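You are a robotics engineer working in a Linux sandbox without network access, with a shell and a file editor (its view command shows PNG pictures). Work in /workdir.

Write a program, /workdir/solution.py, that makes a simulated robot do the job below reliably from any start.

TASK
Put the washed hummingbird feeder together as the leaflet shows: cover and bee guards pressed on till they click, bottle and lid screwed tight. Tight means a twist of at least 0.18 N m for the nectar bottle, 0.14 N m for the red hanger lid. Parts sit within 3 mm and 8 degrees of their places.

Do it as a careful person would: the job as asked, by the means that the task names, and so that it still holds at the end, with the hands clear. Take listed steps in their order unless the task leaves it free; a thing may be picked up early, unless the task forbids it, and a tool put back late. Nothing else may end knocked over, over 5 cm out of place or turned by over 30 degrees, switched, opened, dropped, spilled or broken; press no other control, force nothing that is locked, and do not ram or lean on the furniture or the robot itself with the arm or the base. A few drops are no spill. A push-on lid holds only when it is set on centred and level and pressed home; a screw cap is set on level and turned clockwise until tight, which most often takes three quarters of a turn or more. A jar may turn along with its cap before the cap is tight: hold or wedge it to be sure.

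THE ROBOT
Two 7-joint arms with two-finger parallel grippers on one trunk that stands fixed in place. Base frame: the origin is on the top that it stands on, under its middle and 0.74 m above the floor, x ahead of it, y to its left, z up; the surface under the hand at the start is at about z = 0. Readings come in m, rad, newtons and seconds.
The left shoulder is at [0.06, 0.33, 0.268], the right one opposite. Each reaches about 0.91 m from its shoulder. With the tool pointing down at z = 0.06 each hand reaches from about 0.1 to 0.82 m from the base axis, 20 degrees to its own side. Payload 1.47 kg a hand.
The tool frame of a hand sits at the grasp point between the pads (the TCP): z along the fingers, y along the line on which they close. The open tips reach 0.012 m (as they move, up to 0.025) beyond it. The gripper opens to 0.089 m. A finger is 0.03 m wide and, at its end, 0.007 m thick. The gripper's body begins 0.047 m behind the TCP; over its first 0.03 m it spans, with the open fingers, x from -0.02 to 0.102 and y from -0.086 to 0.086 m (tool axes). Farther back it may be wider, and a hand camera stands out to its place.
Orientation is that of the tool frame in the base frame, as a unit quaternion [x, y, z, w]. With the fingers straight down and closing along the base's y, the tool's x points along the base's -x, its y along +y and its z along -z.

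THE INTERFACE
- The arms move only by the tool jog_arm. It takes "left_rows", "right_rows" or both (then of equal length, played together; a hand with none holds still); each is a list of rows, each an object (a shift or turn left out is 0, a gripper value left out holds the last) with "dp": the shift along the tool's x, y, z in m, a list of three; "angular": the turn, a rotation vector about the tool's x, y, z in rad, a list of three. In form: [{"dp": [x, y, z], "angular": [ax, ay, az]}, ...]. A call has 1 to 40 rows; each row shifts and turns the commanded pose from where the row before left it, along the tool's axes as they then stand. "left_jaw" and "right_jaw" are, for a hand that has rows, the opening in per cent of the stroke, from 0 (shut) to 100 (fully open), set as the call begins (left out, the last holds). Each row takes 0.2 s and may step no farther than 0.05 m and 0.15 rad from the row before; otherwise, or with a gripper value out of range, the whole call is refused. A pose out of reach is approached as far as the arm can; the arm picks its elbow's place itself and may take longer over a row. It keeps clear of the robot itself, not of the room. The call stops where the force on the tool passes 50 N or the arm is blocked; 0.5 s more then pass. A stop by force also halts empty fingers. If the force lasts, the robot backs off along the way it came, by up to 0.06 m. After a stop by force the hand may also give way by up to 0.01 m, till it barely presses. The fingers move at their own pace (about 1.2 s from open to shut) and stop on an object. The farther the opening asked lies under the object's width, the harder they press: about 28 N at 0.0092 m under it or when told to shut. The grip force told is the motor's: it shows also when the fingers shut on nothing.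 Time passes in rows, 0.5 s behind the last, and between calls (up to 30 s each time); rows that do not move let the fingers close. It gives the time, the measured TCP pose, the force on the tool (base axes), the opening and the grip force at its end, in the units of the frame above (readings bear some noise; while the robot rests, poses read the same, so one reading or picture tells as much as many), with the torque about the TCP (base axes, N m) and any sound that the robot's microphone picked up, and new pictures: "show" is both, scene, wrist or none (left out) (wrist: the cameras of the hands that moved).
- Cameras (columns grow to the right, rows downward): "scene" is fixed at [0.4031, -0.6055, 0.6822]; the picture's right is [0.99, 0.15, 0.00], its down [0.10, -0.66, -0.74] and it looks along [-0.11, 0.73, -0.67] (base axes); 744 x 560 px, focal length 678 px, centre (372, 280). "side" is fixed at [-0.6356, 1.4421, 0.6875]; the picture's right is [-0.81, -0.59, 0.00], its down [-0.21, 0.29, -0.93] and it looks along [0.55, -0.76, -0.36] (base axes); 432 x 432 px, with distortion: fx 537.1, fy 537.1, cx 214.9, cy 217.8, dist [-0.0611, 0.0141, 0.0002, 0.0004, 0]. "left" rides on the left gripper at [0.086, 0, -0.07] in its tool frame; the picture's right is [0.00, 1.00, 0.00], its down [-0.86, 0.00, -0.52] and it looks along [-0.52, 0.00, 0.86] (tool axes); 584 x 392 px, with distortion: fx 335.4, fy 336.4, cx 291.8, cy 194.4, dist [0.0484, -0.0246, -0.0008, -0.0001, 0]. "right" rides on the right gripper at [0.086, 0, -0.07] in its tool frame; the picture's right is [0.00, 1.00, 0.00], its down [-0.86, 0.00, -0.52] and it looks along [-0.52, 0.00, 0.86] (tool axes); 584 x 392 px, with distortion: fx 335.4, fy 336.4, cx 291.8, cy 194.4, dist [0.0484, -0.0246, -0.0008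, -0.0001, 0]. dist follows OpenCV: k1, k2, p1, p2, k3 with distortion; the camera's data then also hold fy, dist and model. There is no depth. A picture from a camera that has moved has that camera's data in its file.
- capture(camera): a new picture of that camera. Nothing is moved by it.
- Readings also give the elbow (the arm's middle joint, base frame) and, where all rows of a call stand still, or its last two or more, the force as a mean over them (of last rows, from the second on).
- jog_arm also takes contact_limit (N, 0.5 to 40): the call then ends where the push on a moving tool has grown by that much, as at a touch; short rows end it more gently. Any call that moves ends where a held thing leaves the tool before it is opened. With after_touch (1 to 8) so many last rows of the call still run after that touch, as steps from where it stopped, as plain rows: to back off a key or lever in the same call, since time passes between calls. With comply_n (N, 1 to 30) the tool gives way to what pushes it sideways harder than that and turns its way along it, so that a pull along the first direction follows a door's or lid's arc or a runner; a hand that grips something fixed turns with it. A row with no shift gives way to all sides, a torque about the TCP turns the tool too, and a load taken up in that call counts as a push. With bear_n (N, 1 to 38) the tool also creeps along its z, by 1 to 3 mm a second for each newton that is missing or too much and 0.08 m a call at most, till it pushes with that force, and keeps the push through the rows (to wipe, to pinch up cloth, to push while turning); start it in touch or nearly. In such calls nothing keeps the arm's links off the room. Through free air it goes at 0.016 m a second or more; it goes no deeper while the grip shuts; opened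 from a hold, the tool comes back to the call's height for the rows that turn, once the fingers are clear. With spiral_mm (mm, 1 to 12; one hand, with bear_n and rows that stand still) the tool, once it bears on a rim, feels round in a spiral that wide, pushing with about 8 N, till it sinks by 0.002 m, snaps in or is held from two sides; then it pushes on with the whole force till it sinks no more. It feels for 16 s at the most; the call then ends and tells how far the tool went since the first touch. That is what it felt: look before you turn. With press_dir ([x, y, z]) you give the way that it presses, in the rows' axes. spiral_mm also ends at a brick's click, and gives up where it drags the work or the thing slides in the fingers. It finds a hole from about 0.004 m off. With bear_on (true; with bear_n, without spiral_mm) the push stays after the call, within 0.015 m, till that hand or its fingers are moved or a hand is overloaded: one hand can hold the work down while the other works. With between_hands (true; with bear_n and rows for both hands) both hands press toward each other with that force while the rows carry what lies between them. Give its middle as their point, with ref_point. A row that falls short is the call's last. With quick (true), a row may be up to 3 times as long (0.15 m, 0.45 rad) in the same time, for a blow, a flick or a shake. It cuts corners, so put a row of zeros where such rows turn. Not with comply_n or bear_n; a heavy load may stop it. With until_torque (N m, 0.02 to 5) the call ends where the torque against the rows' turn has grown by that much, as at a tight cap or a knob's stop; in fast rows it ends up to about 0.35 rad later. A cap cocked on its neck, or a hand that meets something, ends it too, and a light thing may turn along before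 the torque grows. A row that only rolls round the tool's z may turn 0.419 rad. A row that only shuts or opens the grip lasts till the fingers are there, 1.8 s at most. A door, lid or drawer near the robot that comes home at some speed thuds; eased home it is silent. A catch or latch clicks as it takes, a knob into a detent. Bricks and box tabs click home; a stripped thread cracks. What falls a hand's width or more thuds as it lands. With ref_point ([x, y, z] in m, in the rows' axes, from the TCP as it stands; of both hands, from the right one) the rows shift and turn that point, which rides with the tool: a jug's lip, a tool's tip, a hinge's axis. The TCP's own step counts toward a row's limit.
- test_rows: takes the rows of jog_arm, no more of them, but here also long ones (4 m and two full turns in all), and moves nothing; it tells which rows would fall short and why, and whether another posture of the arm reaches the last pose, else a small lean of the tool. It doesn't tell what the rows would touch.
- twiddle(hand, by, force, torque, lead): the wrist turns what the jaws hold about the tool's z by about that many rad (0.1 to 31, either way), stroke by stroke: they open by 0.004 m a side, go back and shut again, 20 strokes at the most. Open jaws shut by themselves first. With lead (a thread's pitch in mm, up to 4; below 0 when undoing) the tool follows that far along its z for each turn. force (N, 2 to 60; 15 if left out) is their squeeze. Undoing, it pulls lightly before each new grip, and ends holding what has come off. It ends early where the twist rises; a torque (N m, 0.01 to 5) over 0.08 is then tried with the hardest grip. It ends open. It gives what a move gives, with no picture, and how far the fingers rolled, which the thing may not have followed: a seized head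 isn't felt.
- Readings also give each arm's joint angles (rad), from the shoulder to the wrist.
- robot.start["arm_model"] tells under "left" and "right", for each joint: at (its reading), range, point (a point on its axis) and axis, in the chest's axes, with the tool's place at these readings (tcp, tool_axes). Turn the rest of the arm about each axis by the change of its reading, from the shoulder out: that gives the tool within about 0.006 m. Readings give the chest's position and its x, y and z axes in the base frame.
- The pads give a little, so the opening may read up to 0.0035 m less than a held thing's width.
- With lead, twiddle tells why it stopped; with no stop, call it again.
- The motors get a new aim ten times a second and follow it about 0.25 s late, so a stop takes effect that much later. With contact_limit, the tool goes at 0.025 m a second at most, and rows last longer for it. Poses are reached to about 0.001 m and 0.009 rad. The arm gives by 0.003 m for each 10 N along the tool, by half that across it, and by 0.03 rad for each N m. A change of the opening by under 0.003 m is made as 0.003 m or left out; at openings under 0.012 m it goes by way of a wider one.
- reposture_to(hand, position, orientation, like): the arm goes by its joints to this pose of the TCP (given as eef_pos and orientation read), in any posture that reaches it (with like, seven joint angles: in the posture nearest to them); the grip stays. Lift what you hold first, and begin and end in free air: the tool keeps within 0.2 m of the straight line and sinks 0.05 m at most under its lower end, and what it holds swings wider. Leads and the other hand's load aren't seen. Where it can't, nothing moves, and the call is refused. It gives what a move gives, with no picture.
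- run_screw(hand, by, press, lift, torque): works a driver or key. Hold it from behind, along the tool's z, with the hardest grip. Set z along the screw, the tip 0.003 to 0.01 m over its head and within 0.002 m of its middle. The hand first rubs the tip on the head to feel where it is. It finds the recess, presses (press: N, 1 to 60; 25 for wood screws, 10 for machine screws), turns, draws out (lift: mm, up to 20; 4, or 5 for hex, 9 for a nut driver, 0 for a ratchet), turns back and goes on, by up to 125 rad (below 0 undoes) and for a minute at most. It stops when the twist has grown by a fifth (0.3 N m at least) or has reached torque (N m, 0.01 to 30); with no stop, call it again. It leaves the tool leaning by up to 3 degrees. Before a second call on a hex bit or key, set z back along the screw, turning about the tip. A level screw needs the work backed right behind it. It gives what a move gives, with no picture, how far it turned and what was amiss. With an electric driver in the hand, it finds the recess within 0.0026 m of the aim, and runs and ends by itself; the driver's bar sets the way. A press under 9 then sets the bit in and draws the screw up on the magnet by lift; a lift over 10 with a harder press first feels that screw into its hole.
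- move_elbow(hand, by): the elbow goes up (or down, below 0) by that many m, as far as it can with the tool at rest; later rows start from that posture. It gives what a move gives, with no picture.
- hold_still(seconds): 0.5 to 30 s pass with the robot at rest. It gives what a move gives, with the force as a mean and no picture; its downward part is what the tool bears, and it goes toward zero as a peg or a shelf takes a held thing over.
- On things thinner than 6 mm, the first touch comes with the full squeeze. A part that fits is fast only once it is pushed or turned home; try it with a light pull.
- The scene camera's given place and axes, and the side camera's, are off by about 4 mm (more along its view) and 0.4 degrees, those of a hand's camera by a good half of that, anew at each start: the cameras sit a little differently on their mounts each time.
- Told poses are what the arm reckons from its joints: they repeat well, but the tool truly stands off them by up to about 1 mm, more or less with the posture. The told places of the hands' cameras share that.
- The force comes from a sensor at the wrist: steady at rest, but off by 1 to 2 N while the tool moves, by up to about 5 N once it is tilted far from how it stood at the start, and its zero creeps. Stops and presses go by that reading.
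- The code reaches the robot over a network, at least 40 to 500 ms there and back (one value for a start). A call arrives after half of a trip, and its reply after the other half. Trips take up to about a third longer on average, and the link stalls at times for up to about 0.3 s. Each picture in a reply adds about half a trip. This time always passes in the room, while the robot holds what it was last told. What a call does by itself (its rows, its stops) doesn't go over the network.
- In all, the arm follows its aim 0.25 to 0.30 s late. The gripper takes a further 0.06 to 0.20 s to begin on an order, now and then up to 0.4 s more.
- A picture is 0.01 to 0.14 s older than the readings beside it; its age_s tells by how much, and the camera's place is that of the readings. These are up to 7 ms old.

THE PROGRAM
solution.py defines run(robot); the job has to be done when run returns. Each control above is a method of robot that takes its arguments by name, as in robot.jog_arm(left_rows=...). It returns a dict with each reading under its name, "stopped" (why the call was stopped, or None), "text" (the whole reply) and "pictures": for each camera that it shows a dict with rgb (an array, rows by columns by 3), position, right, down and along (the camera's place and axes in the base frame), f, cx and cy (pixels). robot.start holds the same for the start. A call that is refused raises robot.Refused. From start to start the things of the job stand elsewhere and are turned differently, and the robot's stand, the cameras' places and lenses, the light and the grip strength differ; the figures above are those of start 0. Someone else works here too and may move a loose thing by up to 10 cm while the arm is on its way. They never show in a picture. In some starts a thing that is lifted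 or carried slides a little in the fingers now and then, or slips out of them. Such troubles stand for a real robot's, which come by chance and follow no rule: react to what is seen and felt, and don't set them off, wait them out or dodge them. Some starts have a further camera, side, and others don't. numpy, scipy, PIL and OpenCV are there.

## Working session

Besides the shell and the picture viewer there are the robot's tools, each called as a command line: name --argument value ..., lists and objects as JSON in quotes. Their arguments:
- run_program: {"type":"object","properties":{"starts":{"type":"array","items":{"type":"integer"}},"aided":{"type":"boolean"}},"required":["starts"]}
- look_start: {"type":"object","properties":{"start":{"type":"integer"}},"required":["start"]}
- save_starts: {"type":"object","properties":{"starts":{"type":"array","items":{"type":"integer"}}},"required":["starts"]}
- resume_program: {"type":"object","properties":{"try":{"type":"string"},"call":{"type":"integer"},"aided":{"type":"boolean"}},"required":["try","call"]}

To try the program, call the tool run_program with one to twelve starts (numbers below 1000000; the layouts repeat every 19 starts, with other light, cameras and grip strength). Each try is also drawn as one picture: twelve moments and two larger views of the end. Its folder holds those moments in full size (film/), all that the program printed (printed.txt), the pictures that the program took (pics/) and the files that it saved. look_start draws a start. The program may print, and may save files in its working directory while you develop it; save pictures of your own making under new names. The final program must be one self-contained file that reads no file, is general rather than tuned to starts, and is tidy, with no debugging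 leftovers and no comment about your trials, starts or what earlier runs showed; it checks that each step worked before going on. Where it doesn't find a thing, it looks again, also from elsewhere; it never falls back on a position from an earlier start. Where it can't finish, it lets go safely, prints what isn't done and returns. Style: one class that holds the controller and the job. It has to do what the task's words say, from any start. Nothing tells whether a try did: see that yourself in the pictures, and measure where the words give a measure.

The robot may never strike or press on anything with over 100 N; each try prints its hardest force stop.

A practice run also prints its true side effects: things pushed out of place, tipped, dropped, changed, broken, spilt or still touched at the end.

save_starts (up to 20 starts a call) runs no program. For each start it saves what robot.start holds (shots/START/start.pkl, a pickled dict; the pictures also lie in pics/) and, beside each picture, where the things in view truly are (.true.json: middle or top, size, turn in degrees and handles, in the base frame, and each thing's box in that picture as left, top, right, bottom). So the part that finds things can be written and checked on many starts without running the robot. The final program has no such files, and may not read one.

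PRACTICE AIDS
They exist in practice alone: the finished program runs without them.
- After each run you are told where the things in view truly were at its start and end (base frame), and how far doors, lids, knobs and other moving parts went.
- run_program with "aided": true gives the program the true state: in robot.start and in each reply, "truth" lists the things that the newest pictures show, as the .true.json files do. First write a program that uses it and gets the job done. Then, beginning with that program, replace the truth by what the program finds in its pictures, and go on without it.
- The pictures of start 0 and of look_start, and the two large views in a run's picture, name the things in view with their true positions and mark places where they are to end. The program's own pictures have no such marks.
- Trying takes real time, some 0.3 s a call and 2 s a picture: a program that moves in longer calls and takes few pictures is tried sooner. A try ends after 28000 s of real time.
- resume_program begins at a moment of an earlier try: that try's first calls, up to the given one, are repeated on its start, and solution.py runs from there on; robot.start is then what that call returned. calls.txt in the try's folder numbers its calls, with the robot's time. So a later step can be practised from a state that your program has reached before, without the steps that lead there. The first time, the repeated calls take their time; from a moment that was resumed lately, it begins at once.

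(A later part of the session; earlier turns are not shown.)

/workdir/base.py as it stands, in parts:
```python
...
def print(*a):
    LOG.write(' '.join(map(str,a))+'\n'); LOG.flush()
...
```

run_program --starts '[500,501,502,503,504,505,506,507,508,509,510,511]' --aided false

```text
start 500: the program ran to its end; ended at 909 s after 463 calls; force stops 0; side effects: none; picture: runs/043_start500/film.png
truly, at the start (base frame, m): nectar basin middle [0.451, -0.034, 0.015], turned -156.0 degrees; green perch ring middle [0.187, -0.122, 0.006], turned -85.0 degrees; white feeder flower middle [0.207, 0.169, 0.006], turned 86.0 degrees; white feeder flower middle [0.321, 0.092, 0.006], turned 152.0 degrees; white feeder flower middle [0.231, 0.04, 0.006], turned -23.0 degrees; white feeder flower middle [0.434, 0.22, 0.006], turned -106.0 degrees; black seal ring middle [0.812, -0.107, 0.003], turned -50.0 degrees; red basin cover middle [0.705, 0.154, 0.016], turned 125.0 degrees; yellow bee guard middle [0.485, 0.161, 0.007], turned -124.0 degrees; yellow bee guard middle [0.436, 0.123, 0.007], turned 158.0 degrees; yellow bee guard middle [0.862, 0.0, 0.007], turned 171.0 degrees; yellow bee guard middle [0.732, 0.026, 0.007], turned 129.0 degrees; nectar bottle middle [0.621, -0.065, 0.028], turned -9.0 degrees; red hanger lid middle [0.611, -0.245, 0.018], turned 167.0 degrees; leaflet middle [0.505, 0.374, 0.133], turned 0.0 degrees
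truly, at the end (base frame, m): nectar basin middle [0.485, -0.027, 0.015], turned -163.0 degrees; green perch ring middle [0.485, -0.027, 0.01], turned -90.0 degrees; white feeder flower middle [0.455, -0.055, 0.04], turned 8.0 degrees; white feeder flower middle [0.513, -0.056, 0.04], turned -155.0 degrees; white feeder flower middle [0.514, 0.001, 0.04], turned 44.0 degrees; white feeder flower middle [0.457, 0.002, 0.04], turned 169.0 degrees; black seal ring middle [0.484, -0.026, 0.037], turned -136.0 degrees; red basin cover middle [0.485, -0.027, 0.038], turned 89.0 degrees; yellow bee guard middle [0.514, 0.001, 0.053], turned 146.0 degrees; yellow bee guard middle [0.513, -0.057, 0.053], turned 112.0 degrees; yellow bee guard middle [0.455, -0.056, 0.053], turned -116.0 degrees; yellow bee guard middle [0.456, 0.002, 0.053], turned 159.0 degrees; nectar bottle middle [0.485, -0.027, 0.096], turned -34.0 degrees; red hanger lid middle [0.485, -0.027, 0.16], turned 164.0 degrees; leaflet middle [0.505, 0.374, 0.133], turned 0.0 degrees
Setback in placing flower 2 of 4: the flower has moved
Setback in placing flower 2 of 4: the flower is no longer where it was
The feeder is put together.

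start 501: the program ran to its end; ended at 843 s after 415 calls; force stops 0; side effects: none; picture: runs/043_start501/film.png
truly, at the start (base frame, m): nectar basin middle [0.295, -0.093, 0.015], turned 129.0 degrees; green perch ring middle [0.22, 0.143, 0.006], turned -158.0 degrees; white feeder flower middle [0.509, 0.096, 0.006], turned -161.0 degrees; white feeder flower middle [0.434, 0.151, 0.006], turned 137.0 degrees; white feeder flower middle [0.55, -0.008, 0.006], turned -43.0 degrees; white feeder flower middle [0.226, -0.221, 0.006], turned 93.0 degrees; black seal ring middle [0.325, -0.542, 0.003], turned 83.0 degrees; red basin cover middle [0.469, -0.253, 0.016], turned -81.0 degrees; yellow bee guard middle [0.544, -0.359, 0.007], turned 38.0 degrees; yellow bee guard middle [0.316, -0.214, 0.007], turned -11.0 degrees; yellow bee guard middle [0.57, -0.133, 0.007], turned -172.0 degrees; yellow bee guard middle [0.495, -0.506, 0.007], turned 161.0 degrees; nectar bottle middle [0.444, -0.043, 0.028], turned -78.0 degrees; red hanger lid middle [0.314, -0.4, 0.018], turned 116.0 degrees; leaflet middle [0.721, -0.12, 0.133], turned -86.0 degrees
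truly, at the end (base frame, m): nectar basin middle [0.325, -0.072, 0.015], turned 119.0 degrees; green perch ring middle [0.326, -0.073, 0.01], turned -169.0 degrees; white feeder flower middle [0.302, -0.106, 0.04], turned -89.0 degrees; white feeder flower middle [0.292, -0.049, 0.04], turned 38.0 degrees; white feeder flower middle [0.349, -0.039, 0.04], turned -125.0 degrees; white feeder flower middle [0.359, -0.096, 0.04], turned 74.0 degrees; black seal ring middle [0.325, -0.072, 0.037], turned 29.0 degrees; red basin cover middle [0.325, -0.072, 0.038], turned -79.0 degrees; yellow bee guard middle [0.291, -0.049, 0.053], turned -40.0 degrees; yellow bee guard middle [0.359, -0.096, 0.053], turned -105.0 degrees; yellow bee guard middle [0.348, -0.039, 0.053], turned 94.0 degrees; yellow bee guard middle [0.302, -0.106, 0.053], turned 66.0 degrees; nectar bottle middle [0.325, -0.072, 0.096], turned -97.0 degrees; red hanger lid middle [0.325, -0.072, 0.16], turned 110.0 degrees
Setback in placing flower 4 of 4: the flower has moved
Setback in placing flower 4 of 4: the flower is no longer where it was
The feeder is put together.

start 502: the program ran to its end; ended at 941 s after 471 calls; force stops 0; side effects: none; picture: runs/043_start502/film.png
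truly, at the start (base frame, m): nectar basin middle [0.36, 0.25, 0.015], turned -90.0 degrees; green perch ring middle [0.199, 0.485, 0.006], turned -100.0 degrees; white feeder flower middle [0.416, 0.361, 0.006], turned 168.0 degrees; white feeder flower middle [0.449, 0.552, 0.006], turned 27.0 degrees; white feeder flower middle [0.252, 0.289, 0.006], turned -174.0 degrees; white feeder flower middle [0.402, 0.473, 0.006], turned -70.0 degrees; black seal ring middle [0.297, -0.094, 0.003], turned 36.0 degrees; red basin cover middle [0.316, 0.09, 0.016], turned -119.0 degrees; yellow bee guard middle [0.473, 0.303, 0.007], turned -84.0 degrees; yellow bee guard middle [0.522, 0.034, 0.007], turned 37.0 degrees; yellow bee guard middle [0.131, 0.091, 0.007], turned 93.0 degrees; yellow bee guard middle [0.496, 0.249, 0.007], turned 145.0 degrees; nectar bottle middle [0.404, -0.112, 0.028], turned 168.0 degrees; red hanger lid middle [0.144, -0.022, 0.018], turned -30.0 degrees; leaflet middle [0.692, 0.203, 0.133], turned -92.0 degrees
truly, at the end (base frame, m): nectar basin middle [0.395, 0.238, 0.015], turned -99.0 degrees; green perch ring middle [0.394, 0.238, 0.01], turned -108.0 degrees; white feeder flower middle [0.431, 0.256, 0.04], turned 100.0 degrees; white feeder flower middle [0.412, 0.201, 0.04], turned -64.0 degrees; white feeder flower middle [0.377, 0.274, 0.04], turned -100.0 degrees; white feeder flower middle [0.358, 0.22, 0.04], turned -154.0 degrees; black seal ring middle [0.395, 0.238, 0.037], turned -8.0 degrees; red basin cover middle [0.395, 0.238, 0.038], turned -109.0 degrees; yellow bee guard middle [0.432, 0.256, 0.053], turned -9.0 degrees; yellow bee guard middle [0.358, 0.22, 0.053], turned -54.0 degrees; yellow bee guard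 middle [0.412, 0.201, 0.053], turned 44.0 degrees; yellow bee guard middle [0.377, 0.275, 0.053], turned 50.0 degrees; nectar bottle middle [0.395, 0.238, 0.096], turned 33.0 degrees; red hanger lid middle [0.395, 0.238, 0.16], turned -32.0 degrees
Setback in placing guard 1 of 4: the guard has moved
Setback in placing guard 1 of 4: the guard is no longer where it was
The feeder is put together.

start 503: the program ran to its end; ended at 872 s after 436 calls; force stops 0; side effects: none; picture: runs/043_start503/film.png
truly, at the start (base frame, m): nectar basin middle [0.476, 0.024, 0.015], turned 8.0 degrees; green perch ring middle [0.26, -0.086, 0.006], turned -70.0 degrees; white feeder flower middle [0.333, 0.08, 0.006], turned -174.0 degrees; white feeder flower middle [0.18, 0.059, 0.006], turned -81.0 degrees; white feeder flower middle [0.269, 0.08, 0.006], turned -59.0 degrees; white feeder flower middle [0.263, 0.139, 0.006], turned 164.0 degrees; black seal ring middle [0.648, -0.084, 0.003], turned -9.0 degrees; red basin cover middle [0.508, -0.148, 0.016], turned -83.0 degrees; yellow bee guard middle [0.462, 0.161, 0.007], turned -77.0 degrees; yellow bee guard middle [0.233, 0.192, 0.007], turned -30.0 degrees; yellow bee guard middle [0.709, 0.217, 0.007], turned -179.0 degrees; yellow bee guard middle [0.823, 0.105, 0.007], turned 164.0 degrees; nectar bottle middle [0.661, -0.217, 0.028], turned -133.0 degrees; red hanger lid middle [0.651, 0.057, 0.018], turned 49.0 degrees; leaflet middle [0.474, 0.35, 0.133], turned 0.0 degrees
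truly, at the end (base frame, m): nectar basin middle [0.515, 0.022, 0.015], turned -5.0 degrees; green perch ring middle [0.515, 0.023, 0.01], turned -81.0 degrees; white feeder flower middle [0.547, -0.003, 0.04], turned 142.0 degrees; white feeder flower middle [0.49, -0.01, 0.04], turned -20.0 degrees; white feeder flower middle [0.54, 0.055, 0.04], turned -128.0 degrees; white feeder flower middle [0.483, 0.047, 0.04], turned 70.0 degrees; black seal ring middle [0.515, 0.022, 0.037], turned -8.0 degrees; red basin cover middle [0.515, 0.022, 0.038], turned -83.0 degrees; yellow bee guard middle [0.548, -0.003, 0.053], turned -100.0 degrees; yellow bee guard middle [0.483, 0.048, 0.053], turned -23.0 degrees; yellow bee guard middle [0.54, 0.055, 0.053], turned 84.0 degrees; yellow bee guard middle [0.49, -0.01, 0.053], turned 66.0 degrees; nectar bottle middle [0.515, 0.022, 0.096], turned -44.0 degrees; red hanger lid middle [0.515, 0.022, 0.16], turned 44.0 degrees; leaflet middle [0.474, 0.35, 0.133], turned 0.0 degrees
The feeder is put together.

start 504: the program ran to its end; ended at 838 s after 428 calls; force stops 0; side effects: none; picture: runs/043_start504/film.png
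truly, at the start (base frame, m): nectar basin middle [0.35, 0.26, 0.015], turned -92.0 degrees; green perch ring middle [0.272, 0.451, 0.006], turned -166.0 degrees; white feeder flower middle [0.427, 0.614, 0.006], turned -41.0 degrees; white feeder flower middle [0.552, 0.498, 0.006], turned 70.0 degrees; white feeder flower middle [0.514, 0.048, 0.006], turned 27.0 degrees; white feeder flower middle [0.491, 0.606, 0.006], turned 170.0 degrees; black seal ring middle [0.453, 0.226, 0.003], turned 8.0 degrees; red basin cover middle [0.195, 0.116, 0.016], turned 81.0 degrees; yellow bee guard middle [0.476, 0.323, 0.007], turned 104.0 degrees; yellow bee guard middle [0.556, 0.205, 0.007], turned -136.0 degrees; yellow bee guard middle [0.346, 0.078, 0.007], turned -76.0 degrees; yellow bee guard middle [0.299, -0.122, 0.007], turned 71.0 degrees; nectar bottle middle [0.494, -0.066, 0.028], turned 122.0 degrees; red hanger lid middle [0.382, 0.141, 0.018], turned 110.0 degrees; leaflet middle [0.718, 0.233, 0.133], turned -86.0 degrees
truly, at the end (base frame, m): nectar basin middle [0.299, -0.006, 0.015], turned -98.0 degrees; green perch ring middle [0.3, -0.006, 0.01], turned -171.0 degrees; white feeder flower middle [0.274, -0.039, 0.04], turned -127.0 degrees; white feeder flower middle [0.266, 0.019, 0.04], turned 143.0 degrees; white feeder flower middle [0.324, 0.026, 0.04], turned -19.0 degrees; white feeder flower middle [0.331, -0.031, 0.04], turned -110.0 degrees; black seal ring middle [0.299, -0.006, 0.037], turned 53.0 degrees; red basin cover middle [0.299, -0.006, 0.038], turned 98.0 degrees; yellow bee guard middle [0.332, -0.031, 0.053], turned -173.0 degrees; yellow bee guard middle [0.274, -0.039, 0.053], turned 142.0 degrees; yellow bee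 guard middle [0.324, 0.027, 0.053], turned -83.0 degrees; yellow bee guard middle [0.266, 0.019, 0.053], turned 153.0 degrees; nectar bottle middle [0.299, -0.006, 0.096], turned 102.0 degrees; red hanger lid middle [0.299, -0.006, 0.16], turned 104.0 degrees
The feeder is put together.

start 505: the program ran to its end; ended at 1103 s after 497 calls; force stops 0; side effects: none; picture: runs/043_start505/film.png
truly, at the start (base frame, m): nectar basin middle [0.237, 0.156, 0.015], turned 47.0 degrees; green perch ring middle [0.334, 0.407, 0.006], turned -2.0 degrees; white feeder flower middle [0.508, 0.419, 0.006], turned -103.0 degrees; white feeder flower middle [0.415, 0.106, 0.006], turned -26.0 degrees; white feeder flower middle [0.459, 0.309, 0.006], turned -72.0 degrees; white feeder flower middle [0.521, 0.336, 0.006], turned 124.0 degrees; black seal ring middle [0.382, -0.167, 0.003], turned 34.0 degrees; red basin cover middle [0.272, -0.055, 0.016], turned -172.0 degrees; yellow bee guard middle [0.521, 0.139, 0.007], turned -148.0 degrees; yellow bee guard middle [0.477, 0.155, 0.007], turned -24.0 degrees; yellow bee guard middle [0.484, -0.013, 0.007], turned -136.0 degrees; yellow bee guard middle [0.147, -0.052, 0.007], turned 162.0 degrees; nectar bottle middle [0.227, -0.204, 0.028], turned -126.0 degrees; red hanger lid middle [0.496, -0.107, 0.018], turned -142.0 degrees; leaflet middle [0.669, 0.204, 0.133], turned -93.0 degrees
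truly, at the end (base frame, m): nectar basin middle [0.25, 0.197, 0.015], turned 46.0 degrees; green perch ring middle [0.25, 0.197, 0.01], turned -2.0 degrees; white feeder flower middle [0.219, 0.17, 0.04], turned -139.0 degrees; white feeder flower middle [0.277, 0.166, 0.04], turned -85.0 degrees; white feeder flower middle [0.281, 0.223, 0.04], turned -103.0 degrees; white feeder flower middle [0.224, 0.228, 0.04], turned 59.0 degrees; black seal ring middle [0.25, 0.196, 0.037], turned -20.0 degrees; red basin cover middle [0.25, 0.197, 0.038], turned 176.0 degrees; yellow bee guard middle [0.223, 0.228, 0.053], turned 118.0 degrees; yellow bee guard middle [0.281, 0.223, 0.053], turned -118.0 degrees; yellow bee guard middle [0.219, 0.17, 0.053], turned 132.0 degrees; yellow bee guard middle [0.277, 0.166, 0.053], turned -116.0 degrees; nectar bottle middle [0.25, 0.197, 0.096], turned -93.0 degrees; red hanger lid middle [0.25, 0.197, 0.16], turned -146.0 degrees
The feeder is put together.

start 506: the program ran to its end; ended at 1027 s after 478 calls; force stops 0; side effects: none; picture: runs/043_start506/film.png
truly, at the start (base frame, m): nectar basin middle [0.387, 0.323, 0.015], turned -172.0 degrees; green perch ring middle [0.14, 0.492, 0.006], turned 78.0 degrees; white feeder flower middle [0.439, 0.517, 0.006], turned 22.0 degrees; white feeder flower middle [0.394, 0.575, 0.006], turned 121.0 degrees; white feeder flower middle [0.46, 0.462, 0.006], turned -167.0 degrees; white feeder flower middle [0.338, 0.208, 0.006], turned -151.0 degrees; black seal ring middle [0.082, -0.046, 0.003], turned 142.0 degrees; red basin cover middle [0.272, 0.074, 0.016], turned -105.0 degrees; yellow bee guard middle [0.29, 0.305, 0.007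], turned 122.0 degrees; yellow bee guard middle [0.204, 0.235, 0.007], turned 59.0 degrees; yellow bee guard middle [0.487, 0.287, 0.007], turned -120.0 degrees; yellow bee guard middle [0.45, 0.05, 0.007], turned 177.0 degrees; nectar bottle middle [0.463, -0.065, 0.028], turned -135.0 degrees; red hanger lid middle [0.218, -0.173, 0.018], turned -148.0 degrees; leaflet middle [0.653, 0.289, 0.133], turned -97.0 degrees
truly, at the end (base frame, m): nectar basin middle [0.442, 0.363, 0.015], turned -167.0 degrees; green perch ring middle [0.443, 0.364, 0.01], turned 82.0 degrees; white feeder flower middle [0.409, 0.34, 0.04], turned 109.0 degrees; white feeder flower middle [0.466, 0.33, 0.04], turned -163.0 degrees; white feeder flower middle [0.476, 0.387, 0.04], turned 143.0 degrees; white feeder flower middle [0.419, 0.396, 0.04], turned 125.0 degrees; black seal ring middle [0.442, 0.363, 0.037], turned -176.0 degrees; red basin cover middle [0.442, 0.363, 0.038], turned -99.0 degrees; yellow bee guard middle [0.419, 0.397, 0.053], turned 29.0 degrees; yellow bee guard middle [0.409, 0.34, 0.053], turned 4.0 degrees; yellow bee guard middle [0.476, 0.387, 0.053], turned -40.0 degrees; yellow bee guard middle [0.466, 0.33, 0.053], turned -100.0 degrees; nectar bottle middle [0.442, 0.363, 0.096], turned 7.0 degrees; red hanger lid middle [0.442, 0.363, 0.16], turned -147.0 degrees
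The feeder is put together.

start 507: the program ran to its end; ended at 956 s after 486 calls; force stops 0; side effects: none; picture: runs/043_start507/film.png
truly, at the start (base frame, m): nectar basin middle [0.477, 0.044, 0.015], turned -93.0 degrees; green perch ring middle [0.221, -0.13, 0.006], turned -144.0 degrees; white feeder flower middle [0.104, 0.157, 0.006], turned -171.0 degrees; white feeder flower middle [0.229, 0.138, 0.006], turned -63.0 degrees; white feeder flower middle [0.404, -0.07, 0.006], turned 38.0 degrees; white feeder flower middle [0.21, 0.214, 0.006], turned -180.0 degrees; black seal ring middle [0.751, -0.011, 0.003], turned -76.0 degrees; red basin cover middle [0.637, 0.002, 0.016], turned 11.0 degrees; yellow bee guard middle [0.835, 0.117, 0.007], turned 45.0 degrees; yellow bee guard middle [0.515, -0.157, 0.007], turned -18.0 degrees; yellow bee guard middle [0.836, 0.016, 0.007], turned -130.0 degrees; yellow bee guard middle [0.693, 0.141, 0.007], turned -61.0 degrees; nectar bottle middle [0.559, -0.218, 0.028], turned -5.0 degrees; red hanger lid middle [0.699, -0.19, 0.018], turned -34.0 degrees; leaflet middle [0.519, 0.335, 0.133], turned -4.0 degrees
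truly, at the end (base frame, m): nectar basin middle [0.511, 0.062, 0.015], turned -89.0 degrees; green perch ring middle [0.512, 0.062, 0.01], turned -142.0 degrees; white feeder flower middle [0.505, 0.021, 0.04], turned 117.0 degrees; white feeder flower middle [0.517, 0.102, 0.04], turned -134.0 degrees; white feeder flower middle [0.552, 0.056, 0.04], turned 99.0 degrees; white feeder flower middle [0.471, 0.067, 0.04], turned -152.0 degrees; black seal ring middle [0.512, 0.062, 0.037], turned -69.0 degrees; red basin cover middle [0.511, 0.062, 0.038], turned 37.0 degrees; yellow bee guard middle [0.505, 0.022, 0.053], turned -38.0 degrees; yellow bee guard middle [0.552, 0.056, 0.053], turned -103.0 degrees; yellow bee guard middle [0.471, 0.068, 0.053], turned -110.0 degrees; yellow bee guard middle [0.517, 0.103, 0.053], turned -121.0 degrees; nectar bottle middle [0.511, 0.062, 0.096], turned -45.0 degrees; red hanger lid middle [0.511, 0.062, 0.16], turned -32.0 degrees; leaflet middle [0.519, 0.335, 0.133], turned -4.0 degrees
Setback in placing flower 2 of 4: the flower has moved
Setback in placing flower 2 of 4: the flower is no longer where it was
The feeder is put together.

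start 508: the program ran to its end; ended at 899 s after 463 calls; force stops 0; side effects: none; picture: runs/043_start508/film.png
truly, at the start (base frame, m): nectar basin middle [0.368, 0.025, 0.015], turned 95.0 degrees; green perch ring middle [0.162, -0.103, 0.006], turned 87.0 degrees; white feeder flower middle [0.073, 0.212, 0.006], turned -167.0 degrees; white feeder flower middle [0.151, 0.042, 0.006], turned -170.0 degrees; white feeder flower middle [0.274, 0.161, 0.006], turned 135.0 degrees; white feeder flower middle [0.408, 0.205, 0.006], turned 166.0 degrees; black seal ring middle [0.764, -0.18, 0.003], turned 123.0 degrees; red basin cover middle [0.598, -0.063, 0.016], turned -53.0 degrees; yellow bee guard middle [0.228, 0.143, 0.007], turned 5.0 degrees; yellow bee guard middle [0.654, 0.105, 0.007], turned 3.0 degrees; yellow bee guard middle [0.239, 0.033, 0.007], turned -99.0 degrees; yellow bee guard middle [0.525, 0.191, 0.007], turned -33.0 degrees; nectar bottle middle [0.532, 0.088, 0.028], turned 166.0 degrees; red hanger lid middle [0.643, 0.179, 0.018], turned 2.0 degrees; leaflet middle [0.424, 0.363, 0.133], turned 1.0 degrees
truly, at the end (base frame, m): nectar basin middle [0.391, 0.017, 0.015], turned 89.0 degrees; green perch ring middle [0.392, 0.017, 0.01], turned 83.0 degrees; white feeder flower middle [0.359, -0.008, 0.04], turned -107.0 degrees; white feeder flower middle [0.366, 0.05, 0.04], turned -124.0 degrees; white feeder flower middle [0.417, -0.015, 0.04], turned 92.0 degrees; white feeder flower middle [0.423, 0.043, 0.04], turned 74.0 degrees; black seal ring middle [0.391, 0.018, 0.037], turned 95.0 degrees; red basin cover middle [0.391, 0.017, 0.038], turned -97.0 degrees; yellow bee guard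 middle [0.423, 0.043, 0.053], turned -93.0 degrees; yellow bee guard middle [0.359, -0.008, 0.053], turned -95.0 degrees; yellow bee guard middle [0.417, -0.015, 0.053], turned 164.0 degrees; yellow bee guard middle [0.366, 0.05, 0.053], turned -69.0 degrees; nectar bottle middle [0.391, 0.017, 0.096], turned 174.0 degrees; red hanger lid middle [0.391, 0.017, 0.16], turned -4.0 degrees
Setback in placing cover 1 of 1: the cover has moved
Setback in placing cover 1 of 1: the cover is no longer where it was
The feeder is put together.

start 509: the program ran to its end; ended at 955 s after 457 calls; force stops 0; side effects: none; picture: runs/043_start509/film.png
truly, at the start (base frame, m): nectar basin middle [0.55, -0.01, 0.015], turned 180.0 degrees; green perch ring middle [0.82, 0.063, 0.006], turned 75.0 degrees; white feeder flower middle [0.667, -0.019, 0.006], turned 127.0 degrees; white feeder flower middle [0.665, 0.041, 0.006], turned 48.0 degrees; white feeder flower middle [0.82, -0.164, 0.006], turned -107.0 degrees; white feeder flower middle [0.438, 0.02, 0.006], turned 51.0 degrees; black seal ring middle [0.136, -0.071, 0.003], turned -11.0 degrees; red basin cover middle [0.355, 0.228, 0.016], turned -142.0 degrees; yellow bee guard middle [0.657, 0.105, 0.007], turned 35.0 degrees; yellow bee guard middle [0.454, 0.068, 0.007], turned 128.0 degrees; yellow bee guard middle [0.356, 0.035, 0.007], turned -127.0 degrees; yellow bee guard middle [0.446, -0.047, 0.007], turned -80.0 degrees; nectar bottle middle [0.473, -0.154, 0.028], turned 28.0 degrees; red hanger lid middle [0.279, 0.068, 0.018], turned -170.0 degrees; leaflet middle [0.654, -0.366, 0.133], turned 175.0 degrees
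truly, at the end (base frame, m): nectar basin middle [0.588, -0.007, 0.015], turned -179.0 degrees; green perch ring middle [0.588, -0.006, 0.01], turned 83.0 degrees; white feeder flower middle [0.621, 0.018, 0.04], turned 178.0 degrees; white feeder flower middle [0.555, -0.032, 0.04], turned 73.0 degrees; white feeder flower middle [0.612, -0.04, 0.04], turned -162.0 degrees; white feeder flower middle [0.563, 0.026, 0.04], turned 19.0 degrees; black seal ring middle [0.588, -0.007, 0.037], turned -23.0 degrees; red basin cover middle [0.588, -0.007, 0.038], turned -98.0 degrees; yellow bee guard middle [0.555, -0.031, 0.053], turned 56.0 degrees; yellow bee guard middle [0.563, 0.026, 0.053], turned -150.0 degrees; yellow bee guard middle [0.612, -0.039, 0.053], turned -47.0 degrees; yellow bee guard middle [0.62, 0.018, 0.053], turned -64.0 degrees; nectar bottle middle [0.588, -0.007, 0.096], turned -64.0 degrees; red hanger lid middle [0.588, -0.007, 0.16], turned -171.0 degrees; leaflet middle [0.654, -0.366, 0.133], turned 175.0 degrees
Setback in placing perch 1 of 1: the perch has moved
The feeder is put together.

start 510: the program ran to its end; ended at 1020 s after 474 calls; force stops 0; side effects: none; picture: runs/043_start510/film.png
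truly, at the start (base frame, m): nectar basin middle [0.293, 0.364, 0.015], turned -86.0 degrees; green perch ring middle [0.264, 0.573, 0.006], turned 173.0 degrees; white feeder flower middle [0.397, 0.512, 0.006], turned 171.0 degrees; white feeder flower middle [0.43, 0.456, 0.006], turned -96.0 degrees; white feeder flower middle [0.402, 0.213, 0.006], turned -16.0 degrees; white feeder flower middle [0.516, 0.251, 0.006], turned 70.0 degrees; black seal ring middle [0.151, 0.025, 0.003], turned -13.0 degrees; red basin cover middle [0.195, 0.151, 0.016], turned 49.0 degrees; yellow bee guard middle [0.471, 0.273, 0.007], turned -175.0 degrees; yellow bee guard middle [0.439, -0.009, 0.007], turned -179.0 degrees; yellow bee guard middle [0.415, 0.141, 0.007], turned 65.0 degrees; yellow bee guard middle [0.33, 0.041, 0.007], turned 158.0 degrees; nectar bottle middle [0.413, -0.09, 0.028], turned 18.0 degrees; red hanger lid middle [0.479, 0.103, 0.018], turned -110.0 degrees; leaflet middle [0.683, 0.305, 0.133], turned -90.0 degrees
truly, at the end (base frame, m): nectar basin middle [0.426, 0.341, 0.015], turned -78.0 degrees; green perch ring middle [0.425, 0.34, 0.01], turned 179.0 degrees; white feeder flower middle [0.454, 0.311, 0.04], turned -119.0 degrees; white feeder flower middle [0.456, 0.368, 0.04], turned -137.0 degrees; white feeder flower middle [0.398, 0.37, 0.04], turned 61.0 degrees; white feeder flower middle [0.396, 0.313, 0.04], turned 151.0 degrees; black seal ring middle [0.426, 0.341, 0.037], turned -56.0 degrees; red basin cover middle [0.426, 0.341, 0.038], turned 88.0 degrees; yellow bee guard middle [0.456, 0.369, 0.053], turned -108.0 degrees; yellow bee guard middle [0.454, 0.311, 0.053], turned 88.0 degrees; yellow bee guard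 middle [0.398, 0.37, 0.053], turned -19.0 degrees; yellow bee guard middle [0.396, 0.313, 0.053], turned 67.0 degrees; nectar bottle middle [0.426, 0.341, 0.096], turned -1.0 degrees; red hanger lid middle [0.426, 0.341, 0.16], turned -110.0 degrees; red cartridge middle [0.4, -0.875, 0.032], turned -90.0 degrees
The feeder is put together.

start 511: the program ran to its end; ended at 1005 s after 441 calls; force stops 0; side effects: none; picture: runs/043_start511/film.png
truly, at the start (base frame, m): nectar basin middle [0.227, 0.031, 0.015], turned -168.0 degrees; green perch ring middle [0.262, 0.259, 0.006], turned -6.0 degrees; white feeder flower middle [0.548, 0.277, 0.006], turned 155.0 degrees; white feeder flower middle [0.393, 0.343, 0.006], turned -56.0 degrees; white feeder flower middle [0.455, 0.249, 0.006], turned 97.0 degrees; white feeder flower middle [0.364, 0.129, 0.006], turned 0.0 degrees; black seal ring middle [0.393, -0.397, 0.003], turned -85.0 degrees; red basin cover middle [0.194, -0.176, 0.016], turned -110.0 degrees; yellow bee guard middle [0.441, 0.062, 0.007], turned -115.0 degrees; yellow bee guard middle [0.342, 0.008, 0.007], turned -111.0 degrees; yellow bee guard middle [0.544, 0.179, 0.007], turned 90.0 degrees; yellow bee guard middle [0.562, -0.112, 0.007], turned 149.0 degrees; nectar bottle middle [0.493, -0.26, 0.028], turned -29.0 degrees; red hanger lid middle [0.278, -0.336, 0.018], turned -21.0 degrees; leaflet middle [0.709, 0.094, 0.133], turned -85.0 degrees
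truly, at the end (base frame, m): nectar basin middle [0.243, 0.024, 0.015], turned -174.0 degrees; green perch ring middle [0.244, 0.025, 0.01], turned -13.0 degrees; white feeder flower middle [0.264, -0.011, 0.04], turned -130.0 degrees; white feeder flower middle [0.208, 0.003, 0.04], turned -149.0 degrees; white feeder flower middle [0.222, 0.059, 0.04], turned 13.0 degrees; white feeder flower middle [0.278, 0.045, 0.04], turned 31.0 degrees; black seal ring middle [0.243, 0.023, 0.037], turned -120.0 degrees; red basin cover middle [0.243, 0.024, 0.038], turned -104.0 degrees; yellow bee guard middle [0.222, 0.059, 0.053], turned -42.0 degrees; yellow bee guard middle [0.279, 0.045, 0.053], turned -67.0 degrees; yellow bee guard middle [0.208, 0.003, 0.053], turned 166.0 degrees; yellow bee guard middle [0.264, -0.011, 0.053], turned -135.0 degrees; nectar bottle middle [0.243, 0.024, 0.096], turned -35.0 degrees; red hanger lid middle [0.243, 0.024, 0.16], turned -41.0 degrees
Setback in placing perch 1 of 1: the perch slipped out of the left hand
Setback in placing flower 4 of 4: the flower has slid in the fingers
The feeder is put together.
```

```bash
cd /workdir && ls runs/043_start500 && grep -n "until_torque" runs/043_start500/calls.txt | tail -8 | cut -c1-420; ls runs/043_start500/pics | wc -l
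```

```text
calls.txt
film
film.png
pics
printed.txt
solution.py
214
```

View /workdir/runs/043_start511/film.png

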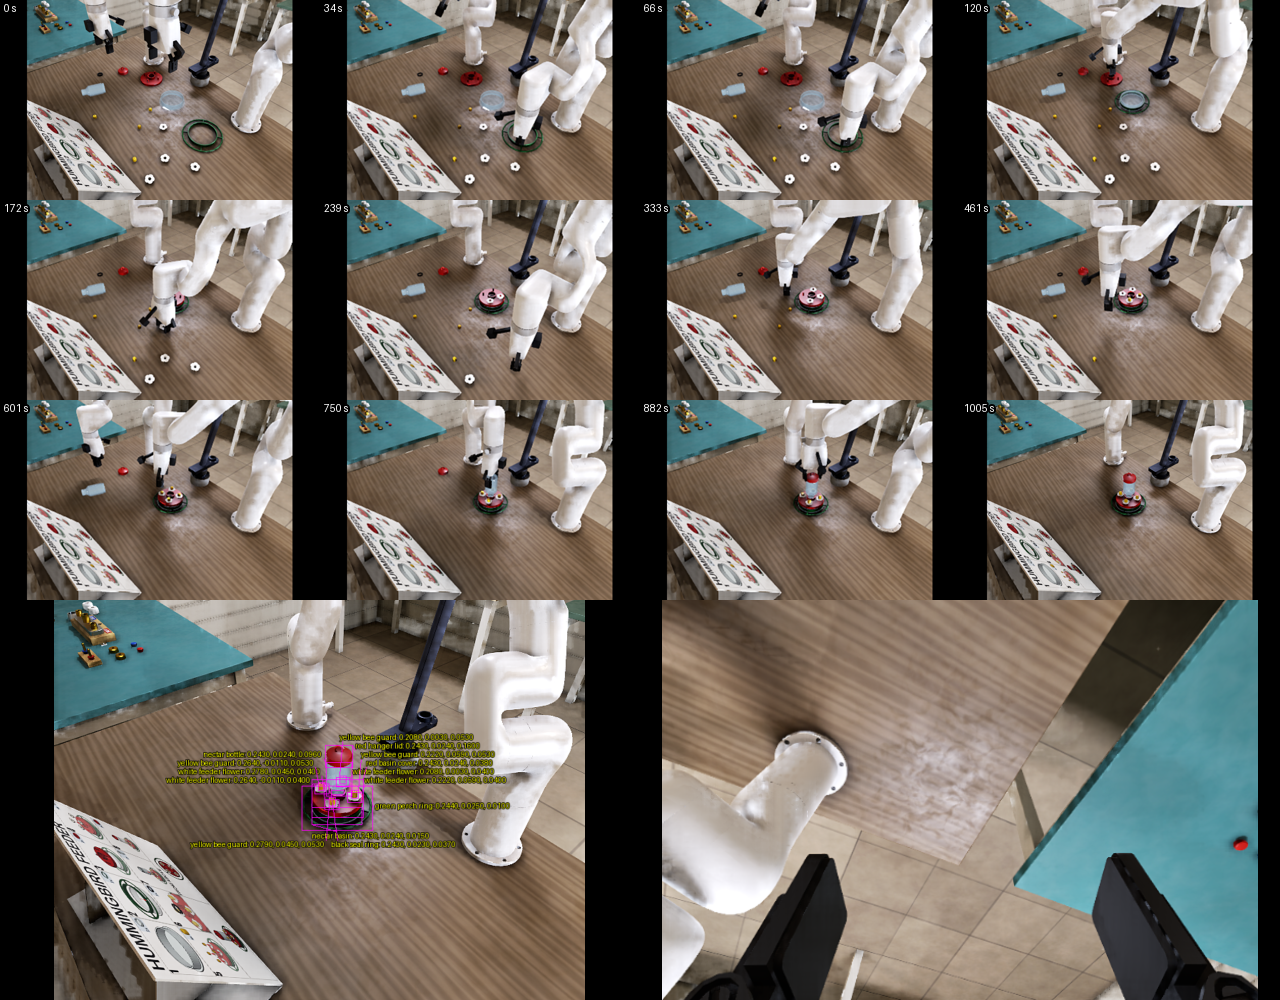

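```bash
cd /workdir && tail -25 runs/043_start500/calls.txt | cut -c1-300; cat runs/043_start500/printed.txt; ls runs/043_start500/pics | tail -4; cat runs/043_start500/pics/$(ls runs/043_start500/pics | grep json | tail -1) | head -c 600
```

```text
439 850.1 s jog_arm
440 860.0 s jog_arm
441 861.7 s jog_arm
442 864.5 s jog_arm
443 865.6 s jog_arm
444 867.6 s jog_arm
445 870.2 s jog_arm
446 871.5 s jog_arm
447 872.7 s jog_arm
448 873.8 s jog_arm
449 878.5 s jog_arm
450 879.5 s jog_arm
451 881.5 s jog_arm
452 883.8 s jog_arm
453 888.3 s jog_arm
454 890.0 s jog_arm
455 892.2 s jog_arm
456 897.0 s jog_arm
457 898.6 s jog_arm
458 899.9 s jog_arm
459 901.7 s jog_arm
460 903.0 s jog_arm
461 904.2 s jog_arm
462 907.0 s reposture_to
463 909.3 s reposture_to
Setback in placing flower 2 of 4: the flower has moved
Setback in placing flower 2 of 4: the flower is no longer where it was
The feeder is put together.
473_right.json
473_right.png
516_right.json
516_right.png
{"position": [0.4359, 0.042, 0.3096], "right": [0.8192, 0.5732, 0.0138], "down": [0.4849, -0.7054, 0.517], "along": [0.3061, -0.4169, -0.8559], "f": 335.4, "cx": 291.8, "cy": 194.4, "fy": 336.4, "dist": [0.0484, -0.0246, -0.0008, -0.0001, 0], "model": "radial", "age_s": 0.027}
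```

```bash
cd /workdir && cat dev.py; for r in 400 401 402; do grep -h "until_torque': 0.[23]" -A1 runs/039_start$r/log.txt | cut -c1-330; done
```

```text
# ===================================================================== DEV ONLY
import os, pickle, time, sys, traceback
np.set_printoptions(suppress=True, precision=4, linewidth=200)
_LOG = open('log.txt', 'w') if os.path.basename(os.getcwd()) != 'workdir' and os.path.exists('.link') else sys.stdout
def log(*a):
    _LOG.write(' '.join(map(str, a)) + '\n'); _LOG.flush()
NAMES = dict(basin='nectar basin', perch='green perch ring', cover='red basin cover', flower='white feeder flower', guard='yellow bee guard', seal='black seal ring', bottle='nectar bottle', lid='red hanger lid')
def mm(v): return np.round(np.asarray(v) * 1e3, 1)
def dg(v): return np.round(np.degrees(v), 1)
def pp(pose): return f"{mm(pose[0])} r{dg(Rotation.from_matrix(pose[1]).as_rotvec())}"
class Dev(FeederJob):
    n = 0; nv = 0; truth = None
    def call(self, control, **a):
        try:
            r = super().call(control, **a)
        except self.robot.Refused as e:
            log('REFUSED', control, str(e)[:300], np.round(a.get('like', 0), 2), np.round(a.get('position', 0), 3)); raise
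        if control != 'test_rows': self.n += 1
        if r.get('truth'): self.truth = r['truth']
        hs = [a['hand']] if 'hand' in a else [h for h in HANDS if h + '_rows' in a]
        extra = [l[:260] for l in r['text'].split('\n') if not l.startswith(('left_', 'right_', 'chest', 'time:')) and 'joints allow' not in l]
        opt = {k: (round(v, 2) if isinstance(v, float) else v) for k, v in a.items() if k not in ('hand', 'left_rows', 'right_rows', 'position', 'orientation', 'like', 'show')}
        s = f"{self.n} t{self.readings['time']:.0f} {control[:4]} {opt or ''}"
        for h in hs if 'time' in r else []:
            p, R = self.tool(h)
            s += f" {h[0]} {mm(p)} yaw{dg(azimuth(-R[:,1])-np.pi/2):.0f} z{dg(R[:2,2])} F{r[h+'_contact_force']} T{r[h+'_wrist_torque']} gap{r[h+'_finger_gap']*1e3:.1f}/{r[h+'_grip_force']}"
            if control == 'reposture_to': s += f" q{np.round(self.joints(h),2)}"
        log(s, extra or '')
        return r
    def view(self, picture, hand=None):
        v = super().view(picture, hand); self.nv += 1; v.name = f'v{self.nv:03d}'
        if _LOG is not sys.stdout:
            d = dict(vars(v)); d['rgb'] = None; d['truth'] = self.truth; d['call'] = self.n
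            pickle.dump(d, open(v.name + '.pkl', 'wb')); cv2.imwrite(v.name + '.png', np.asarray(picture['rgb'])[..., ::-1])
            log('   view', v.name)
        return v
    def true(self, kind, near=None):
        T = [t for t in self.truth if t['name'] == NAMES[kind]]
        if near is not None: T.sort(key=lambda t: apart(t['centre'], near))
        return T
    def true_pose(self, t):
        c = np.array(t['centre'], float)
        if 'bottle' in t['name'] and t['tilt'] > 45:
            ax = -level(t['yaw'] * DEGREE); return c - .056 * ax, turn(np.cross(UP, ax) * np.pi / 2)
        return np.array([c[0], c[1], max(0, t['foot_top_z'][0])]), turn(t['yaw'] * DEGREE * UP)
    def tell(self, *kinds):
        self.call('capture', camera='scene')
        for k in kinds:
            for t in self.true(k): log('   TRUE', k, mm(t['centre']), 'yaw', t['yaw'], 'tilt', t['tilt'], mm(t['foot_top_z']), {a: b for a, b in t.items() if a not in ('name', 'centre', 'yaw', 'tilt', 'foot_top_z', 'size', 'box')} or '')
def load_view(path):
    d = pickle.load(open(path + '.pkl', 'rb')); d['rgb'] = cv2.imread(path + '.png')[..., ::-1].astype(np.float32)
    return SimpleNamespace(**d)
373 t748 jog_ {'bear_n': 30, 'until_torque': 0.3} r [419.1 182.6 106.3] yaw-251 z[0.2 0.1] F[-0.9, -1.2, 1.8] T[-0.08, 0.06, 0.02] gap57.3/26.8 ['stopped in row 6 (right hand): the torque grew by the amount asked; the commanded pose is now the measured one']
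374 t750 jog_  r [419.2 183.  106.2] yaw-251 z[0.2 0.1] F[0.0, -0.9, 0.0] T[-0.03, -0.02, 0.0] gap57.3/26.7 
--
376 t754 jog_ {'bear_n': 30, 'until_torque': 0.35} r [420.8 186.1 106.3] yaw-254 z[0.2 0.4] F[-0.5, -1.1, 1.2] T[-0.14, 0.11, 0.01] gap57.3/27.0 ['stopped in row 4 (right hand): the torque grew by the amount asked; the commanded pose is now the measured one']
377 t756 jog_  r [421.  186.4 106.3] yaw-254 z[0.2 0.4] F[-0.6, -0.8, 0.3] T[-0.01, 0.04, 0.01] gap57.3/26.7 
--
436 t908 jog_ {'bear_n': 16, 'until_torque': 0.2} l [431.2 180.9 164.2] yaw72 z[ 0.3 -0. ] F[-1.7, -0.4, 0.9] T[-0.05, -0.04, -0.01] gap58.3/27.3 ['stopped in row 17 (left hand): the torque grew by the amount asked; the commanded pose is now the measured one']
437 t909 jog_  l [431.4 181.  164.2] yaw73 z[ 0.3 -0. ] F[-1.6, -0.2, 0.3] T[-0.08, -0.03, 0.01] gap58.3/26.8 
--
439 t914 jog_ {'bear_n': 16, 'until_torque': 0.26} l [435.1 180.6 163.7] yaw66 z[ 0.8 -0.2] F[-2.2, 0.8, 1.4] T[-0.04, -0.05, 0.02] gap58.3/27.1 ['stopped in row 7 (left hand): the torque grew by the amount asked; the commanded pose is now the measured one']
440 t916 jog_  l [435.1 180.6 163.7] yaw66 z[ 0.8 -0.2] F[-1.7, 0.7, 0.6] T[-0.02, -0.07, 0.01] gap58.3/27.4 
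361 t776 jog_ {'bear_n': 30, 'until_torque': 0.3} l [442.8 305.1 105.6] yaw-260 z[-0.   0.2] F[-1.7, 0.2, 1.3] T[-0.12, -0.09, -0.01] gap58.0/26.6 ['stopped in row 6 (left hand): the torque grew by the amount asked; the commanded pose is now the measured one']
362 t777 jog_  l [443.1 305.2 105.6] yaw-260 z[-0.   0.2] F[-1.0, -0.1, 0.7] T[-0.09, -0.05, 0.01] gap58.0/26.6 
--
364 t782 jog_ {'bear_n': 30, 'until_torque': 0.35} l [446.7 305.5 105.7] yaw-262 z[-0.   0.2] F[-1.8, 0.3, 1.1] T[-0.06, -0.08, 0.0] gap58.0/26.2 ['stopped in row 4 (left hand): the torque grew by the amount asked; the commanded pose is now the measured one']
365 t784 jog_  l [446.9 305.5 105.7] yaw-262 z[-0.   0.2] F[-1.4, 0.4, 0.7] T[-0.06, -0.07, 0.01] gap58.0/26.8 
--
423 t940 jog_ {'bear_n': 16, 'until_torque': 0.2} l [456.6 304.1 163.8] yaw-263 z[ 0.2 -0.1] F[-1.4, 0.5, 0.8] T[-0.04, -0.08, 0.01] gap58.7/27.3 ['stopped in row 10 (left hand): the torque grew by the amount asked; the commanded pose is now the measured one']
424 t942 jog_  l [456.7 304.1 163.8] yaw-263 z[ 0.2 -0.1] F[-1.5, 0.1, 0.3] T[-0.05, -0.11, 0.01] gap58.7/26.9 
--
426 t950 jog_ {'bear_n': 16, 'until_torque': 0.26} l [459.4 304.4 162.6] yaw83 z[ 0.7 -0.1] F[-1.9, 0.2, 0.7] T[-0.08, -0.03, -0.01] gap58.7/27.1 ['stopped in row 14 (left hand): the torque grew by the amount asked; the commanded pose is now the measured one']
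427 t952 jog_  l [459.6 304.4 162.6] yaw83 z[ 0.7 -0.1] F[-1.4, 0.7, 0.0] T[-0.09, 0.0, -0.01] gap58.7/27.3 
338 t683 jog_ {'bear_n': 30, 'until_torque': 0.3} l [454.5 280.  105.2] yaw-257 z[-0.1  0.1] F[-0.8, 0.1, 2.1] T[-0.03, 0.12, -0.03] gap57.3/27.5 ['stopped in row 6 (left hand): the torque grew by the amount asked; the commanded pose is now the measured one']
339 t685 jog_  l [454.8 279.8 105.1] yaw-257 z[-0.1  0.1] F[-0.5, -0.4, 0.8] T[0.02, 0.1, -0.03] gap57.3/27.2 
--
341 t689 jog_ {'bear_n': 30, 'until_torque': 0.35} l [459.1 279.7 105.5] yaw-259 z[-0.1  0.1] F[-0.6, 0.0, 1.0] T[0.0, 0.17, -0.03] gap57.3/26.9 ['stopped in row 3 (left hand): the torque grew by the amount asked; the commanded pose is now the measured one']
342 t691 jog_  l [459.1 279.7 105.5] yaw-259 z[-0.1  0.1] F[0.0, 0.2, 1.0] T[-0.02, 0.02, -0.02] gap57.3/27.5 
--
399 t837 jog_ {'bear_n': 16, 'until_torque': 0.2} l [466.6 280.2 165.1] yaw-260 z[ 0.4 -0. ] F[-0.7, 0.2, 1.6] T[-0.09, 0.08, -0.03] gap58.1/26.7 ['stopped in row 10 (left hand): the torque grew by the amount asked; the commanded pose is now the measured one']
400 t839 jog_  l [466.7 280.1 165.1] yaw-260 z[0.4 0.1] F[-0.8, 0.4, 1.0] T[-0.08, 0.07, -0.03] gap58.1/26.9 
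--
402 t847 jog_ {'bear_n': 16, 'until_torque': 0.26} l [470.  280.3 164.7] yaw88 z[0.9 0.2] F[-0.8, -0.3, 1.3] T[0.01, 0.08, 0.01] gap58.1/26.9 ['stopped in row 12 (left hand): the torque grew by the amount asked; the commanded pose is now the measured one']
403 t848 jog_  l [470.1 280.3 164.8] yaw88 z[0.9 0.2] F[-0.4, 0.2, 0.8] T[0.01, 0.05, -0.01] gap58.1/26.4 
```

```bash
cd /workdir && cp solution.py final_042.py && cat > solution.py <<'E'
def run(robot):
    hand = min(("left", "right"), key=lambda h: abs(robot.start[h + "_finger_gap"] - 0.0585))
    print(hand, robot.start[hand + "_eef_pos"], robot.start[hand + "_finger_gap"])
    def tell(tag, r):
        t = {x["name"]: x["yaw"] for x in robot.capture(camera="scene")["truth"]}
        lid, bo, co, ba = (t.get(k, 0) for k in ("red hanger lid", "nectar bottle", "red basin cover", "nectar basin"))
        print(tag, "lid-bottle", lid - bo, "bottle-cover", bo - co, "cover-basin", co - ba, r and (r["stopped"] or "")[:40], r and r[hand + "_wrist_torque"])
    tell("start", None)
    for thr in (0.08, 0.11, 0.14, 0.16, 0.18, 0.21, 0.25):
        robot.jog_arm(**{hand + "_rows": [dict(dp=[0, 0, 0])] * 8}, bear_n=20, bear_on=True)
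        r = robot.jog_arm(**{hand + "_rows": [dict(angular=[0, 0, -0.008])] * 30}, bear_n=20, until_torque=thr)
        tell(f"undo {thr}", r)
        robot.jog_arm(**{hand + "_rows": [dict(dp=[0, 0, 0])] * 4})
E
```

```text
(no output)
```

resume_program --try "043_start500" --call 458 --aided true

```text
start 500: the program ran to its end; ended at 952 s after 29 calls; force stops 0; side effects: hf lid is still touched; picture: runs/044_start500/film.png
truly, at the start (base frame, m): nectar basin middle [0.451, -0.034, 0.015], turned -156.0 degrees; green perch ring middle [0.187, -0.122, 0.006], turned -85.0 degrees; white feeder flower middle [0.207, 0.169, 0.006], turned 86.0 degrees; white feeder flower middle [0.321, 0.092, 0.006], turned 152.0 degrees; white feeder flower middle [0.231, 0.04, 0.006], turned -23.0 degrees; white feeder flower middle [0.434, 0.22, 0.006], turned -106.0 degrees; black seal ring middle [0.812, -0.107, 0.003], turned -50.0 degrees; red basin cover middle [0.705, 0.154, 0.016], turned 125.0 degrees; yellow bee guard middle [0.485, 0.161, 0.007], turned -124.0 degrees; yellow bee guard middle [0.436, 0.123, 0.007], turned 158.0 degrees; yellow bee guard middle [0.862, 0.0, 0.007], turned 171.0 degrees; yellow bee guard middle [0.732, 0.026, 0.007], turned 129.0 degrees; nectar bottle middle [0.621, -0.065, 0.028], turned -9.0 degrees; red hanger lid middle [0.611, -0.245, 0.018], turned 167.0 degrees; leaflet middle [0.505, 0.374, 0.133], turned 0.0 degrees
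truly, at the end (base frame, m): nectar basin middle [0.508, -0.022, 0.015], turned -147.0 degrees; green perch ring middle [0.508, -0.022, 0.01], turned -75.0 degrees; white feeder flower middle [0.488, -0.056, 0.039], turned 24.0 degrees; white feeder flower middle [0.545, -0.042, 0.039], turned -138.0 degrees; white feeder flower middle [0.53, 0.015, 0.039], turned 60.0 degrees; white feeder flower middle [0.474, 0.0, 0.039], turned -176.0 degrees; black seal ring middle [0.509, -0.02, 0.037], turned -120.0 degrees; red basin cover middle [0.509, -0.021, 0.037], turned 104.0 degrees; yellow bee guard middle [0.53, 0.014, 0.052], turned 162.0 degrees; yellow bee guard middle [0.544, -0.042, 0.053], turned 127.0 degrees; yellow bee guard middle [0.488, -0.056, 0.053], turned -100.0 degrees; yellow bee guard middle [0.474, 0.0, 0.052], turned 174.0 degrees; nectar bottle middle [0.509, -0.021, 0.096], turned -17.0 degrees; red hanger lid middle [0.509, -0.021, 0.159], turned -175.0 degrees; leaflet middle [0.505, 0.374, 0.133], turned 0.0 degrees
right [0.4847, -0.0276, 0.1648] 0.0796
start lid-bottle 198.0 bottle-cover -123.0 cover-basin 252.0 None None
undo 0.08 lid-bottle 199.0 bottle-cover -123.0 cover-basin 251.0 stopped in row 4 (right hand): the torqu [0.14, -0.14, 0.01]
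undo 0.11 lid-bottle 199.0 bottle-cover -124.0 cover-basin 252.0 stopped in row 3 (right hand): the torqu [0.07, -0.08, -0.01]
undo 0.14 lid-bottle 199.0 bottle-cover -123.0 cover-basin 251.0 stopped in row 7 (right hand): the torqu [0.12, -0.06, 0.0]
undo 0.16 lid-bottle 198.0 bottle-cover -123.0 cover-basin 252.0 stopped in row 7 (right hand): the torqu [0.09, -0.1, 0.0]
undo 0.18 lid-bottle 199.0 bottle-cover -123.0 cover-basin 252.0 stopped in row 11 (right hand): the torq [0.11, -0.05, 0.01]
undo 0.21 lid-bottle 199.0 bottle-cover -123.0 cover-basin 252.0 stopped in row 10 (right hand): the torq [0.11, -0.06, -0.01]
undo 0.25 lid-bottle -158.0 bottle-cover -121.0 cover-basin 251.0  [0.04, 0.18, -0.21]
```

```bash
cd /workdir && cp final_042.py solution.py
```

```text
(no output)
```

```bash
cd /workdir && cat > solution.py <<'E'
def run(robot):
    hand = min(("left", "right"), key=lambda h: abs(robot.start[h + "_finger_gap"] - 0.0585))
    print(hand, robot.start[hand + "_eef_pos"], robot.start[hand + "_finger_gap"])
    def tell(tag, r):
        t = {x["name"]: x["yaw"] for x in robot.capture(camera="scene")["truth"]}
        lid, bo, co, ba = (t.get(k, 0) for k in ("red hanger lid", "nectar bottle", "red basin cover", "nectar basin"))
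        print(tag, "lid-bottle", (lid - bo) % 360, "bottle-cover", (bo - co) % 360, "cover-basin", (co - ba) % 360, "basin", ba, r and (r["stopped"] or "")[:40], r and (r[hand + "_wrist_torque"], r[hand + "_finger_gap"], r[hand + "_eef_pos"][2]))
    tell("start", None)
    for thr in (0.11, 0.14, 0.16, 0.18, 0.21, 0.25, 0.3, 0.35):
        robot.jog_arm(**{hand + "_rows": [dict(dp=[0, 0, 0])] * 8}, bear_n=18, bear_on=True)
        r = robot.jog_arm(**{hand + "_rows": [dict(angular=[0, 0, -0.006])] * 40}, bear_n=18, until_torque=thr)
        tell(f"undo {thr}", r)
        robot.jog_arm(**{hand + "_rows": [dict(dp=[0, 0, 0])] * 4})
E
```

```text
(no output)
```

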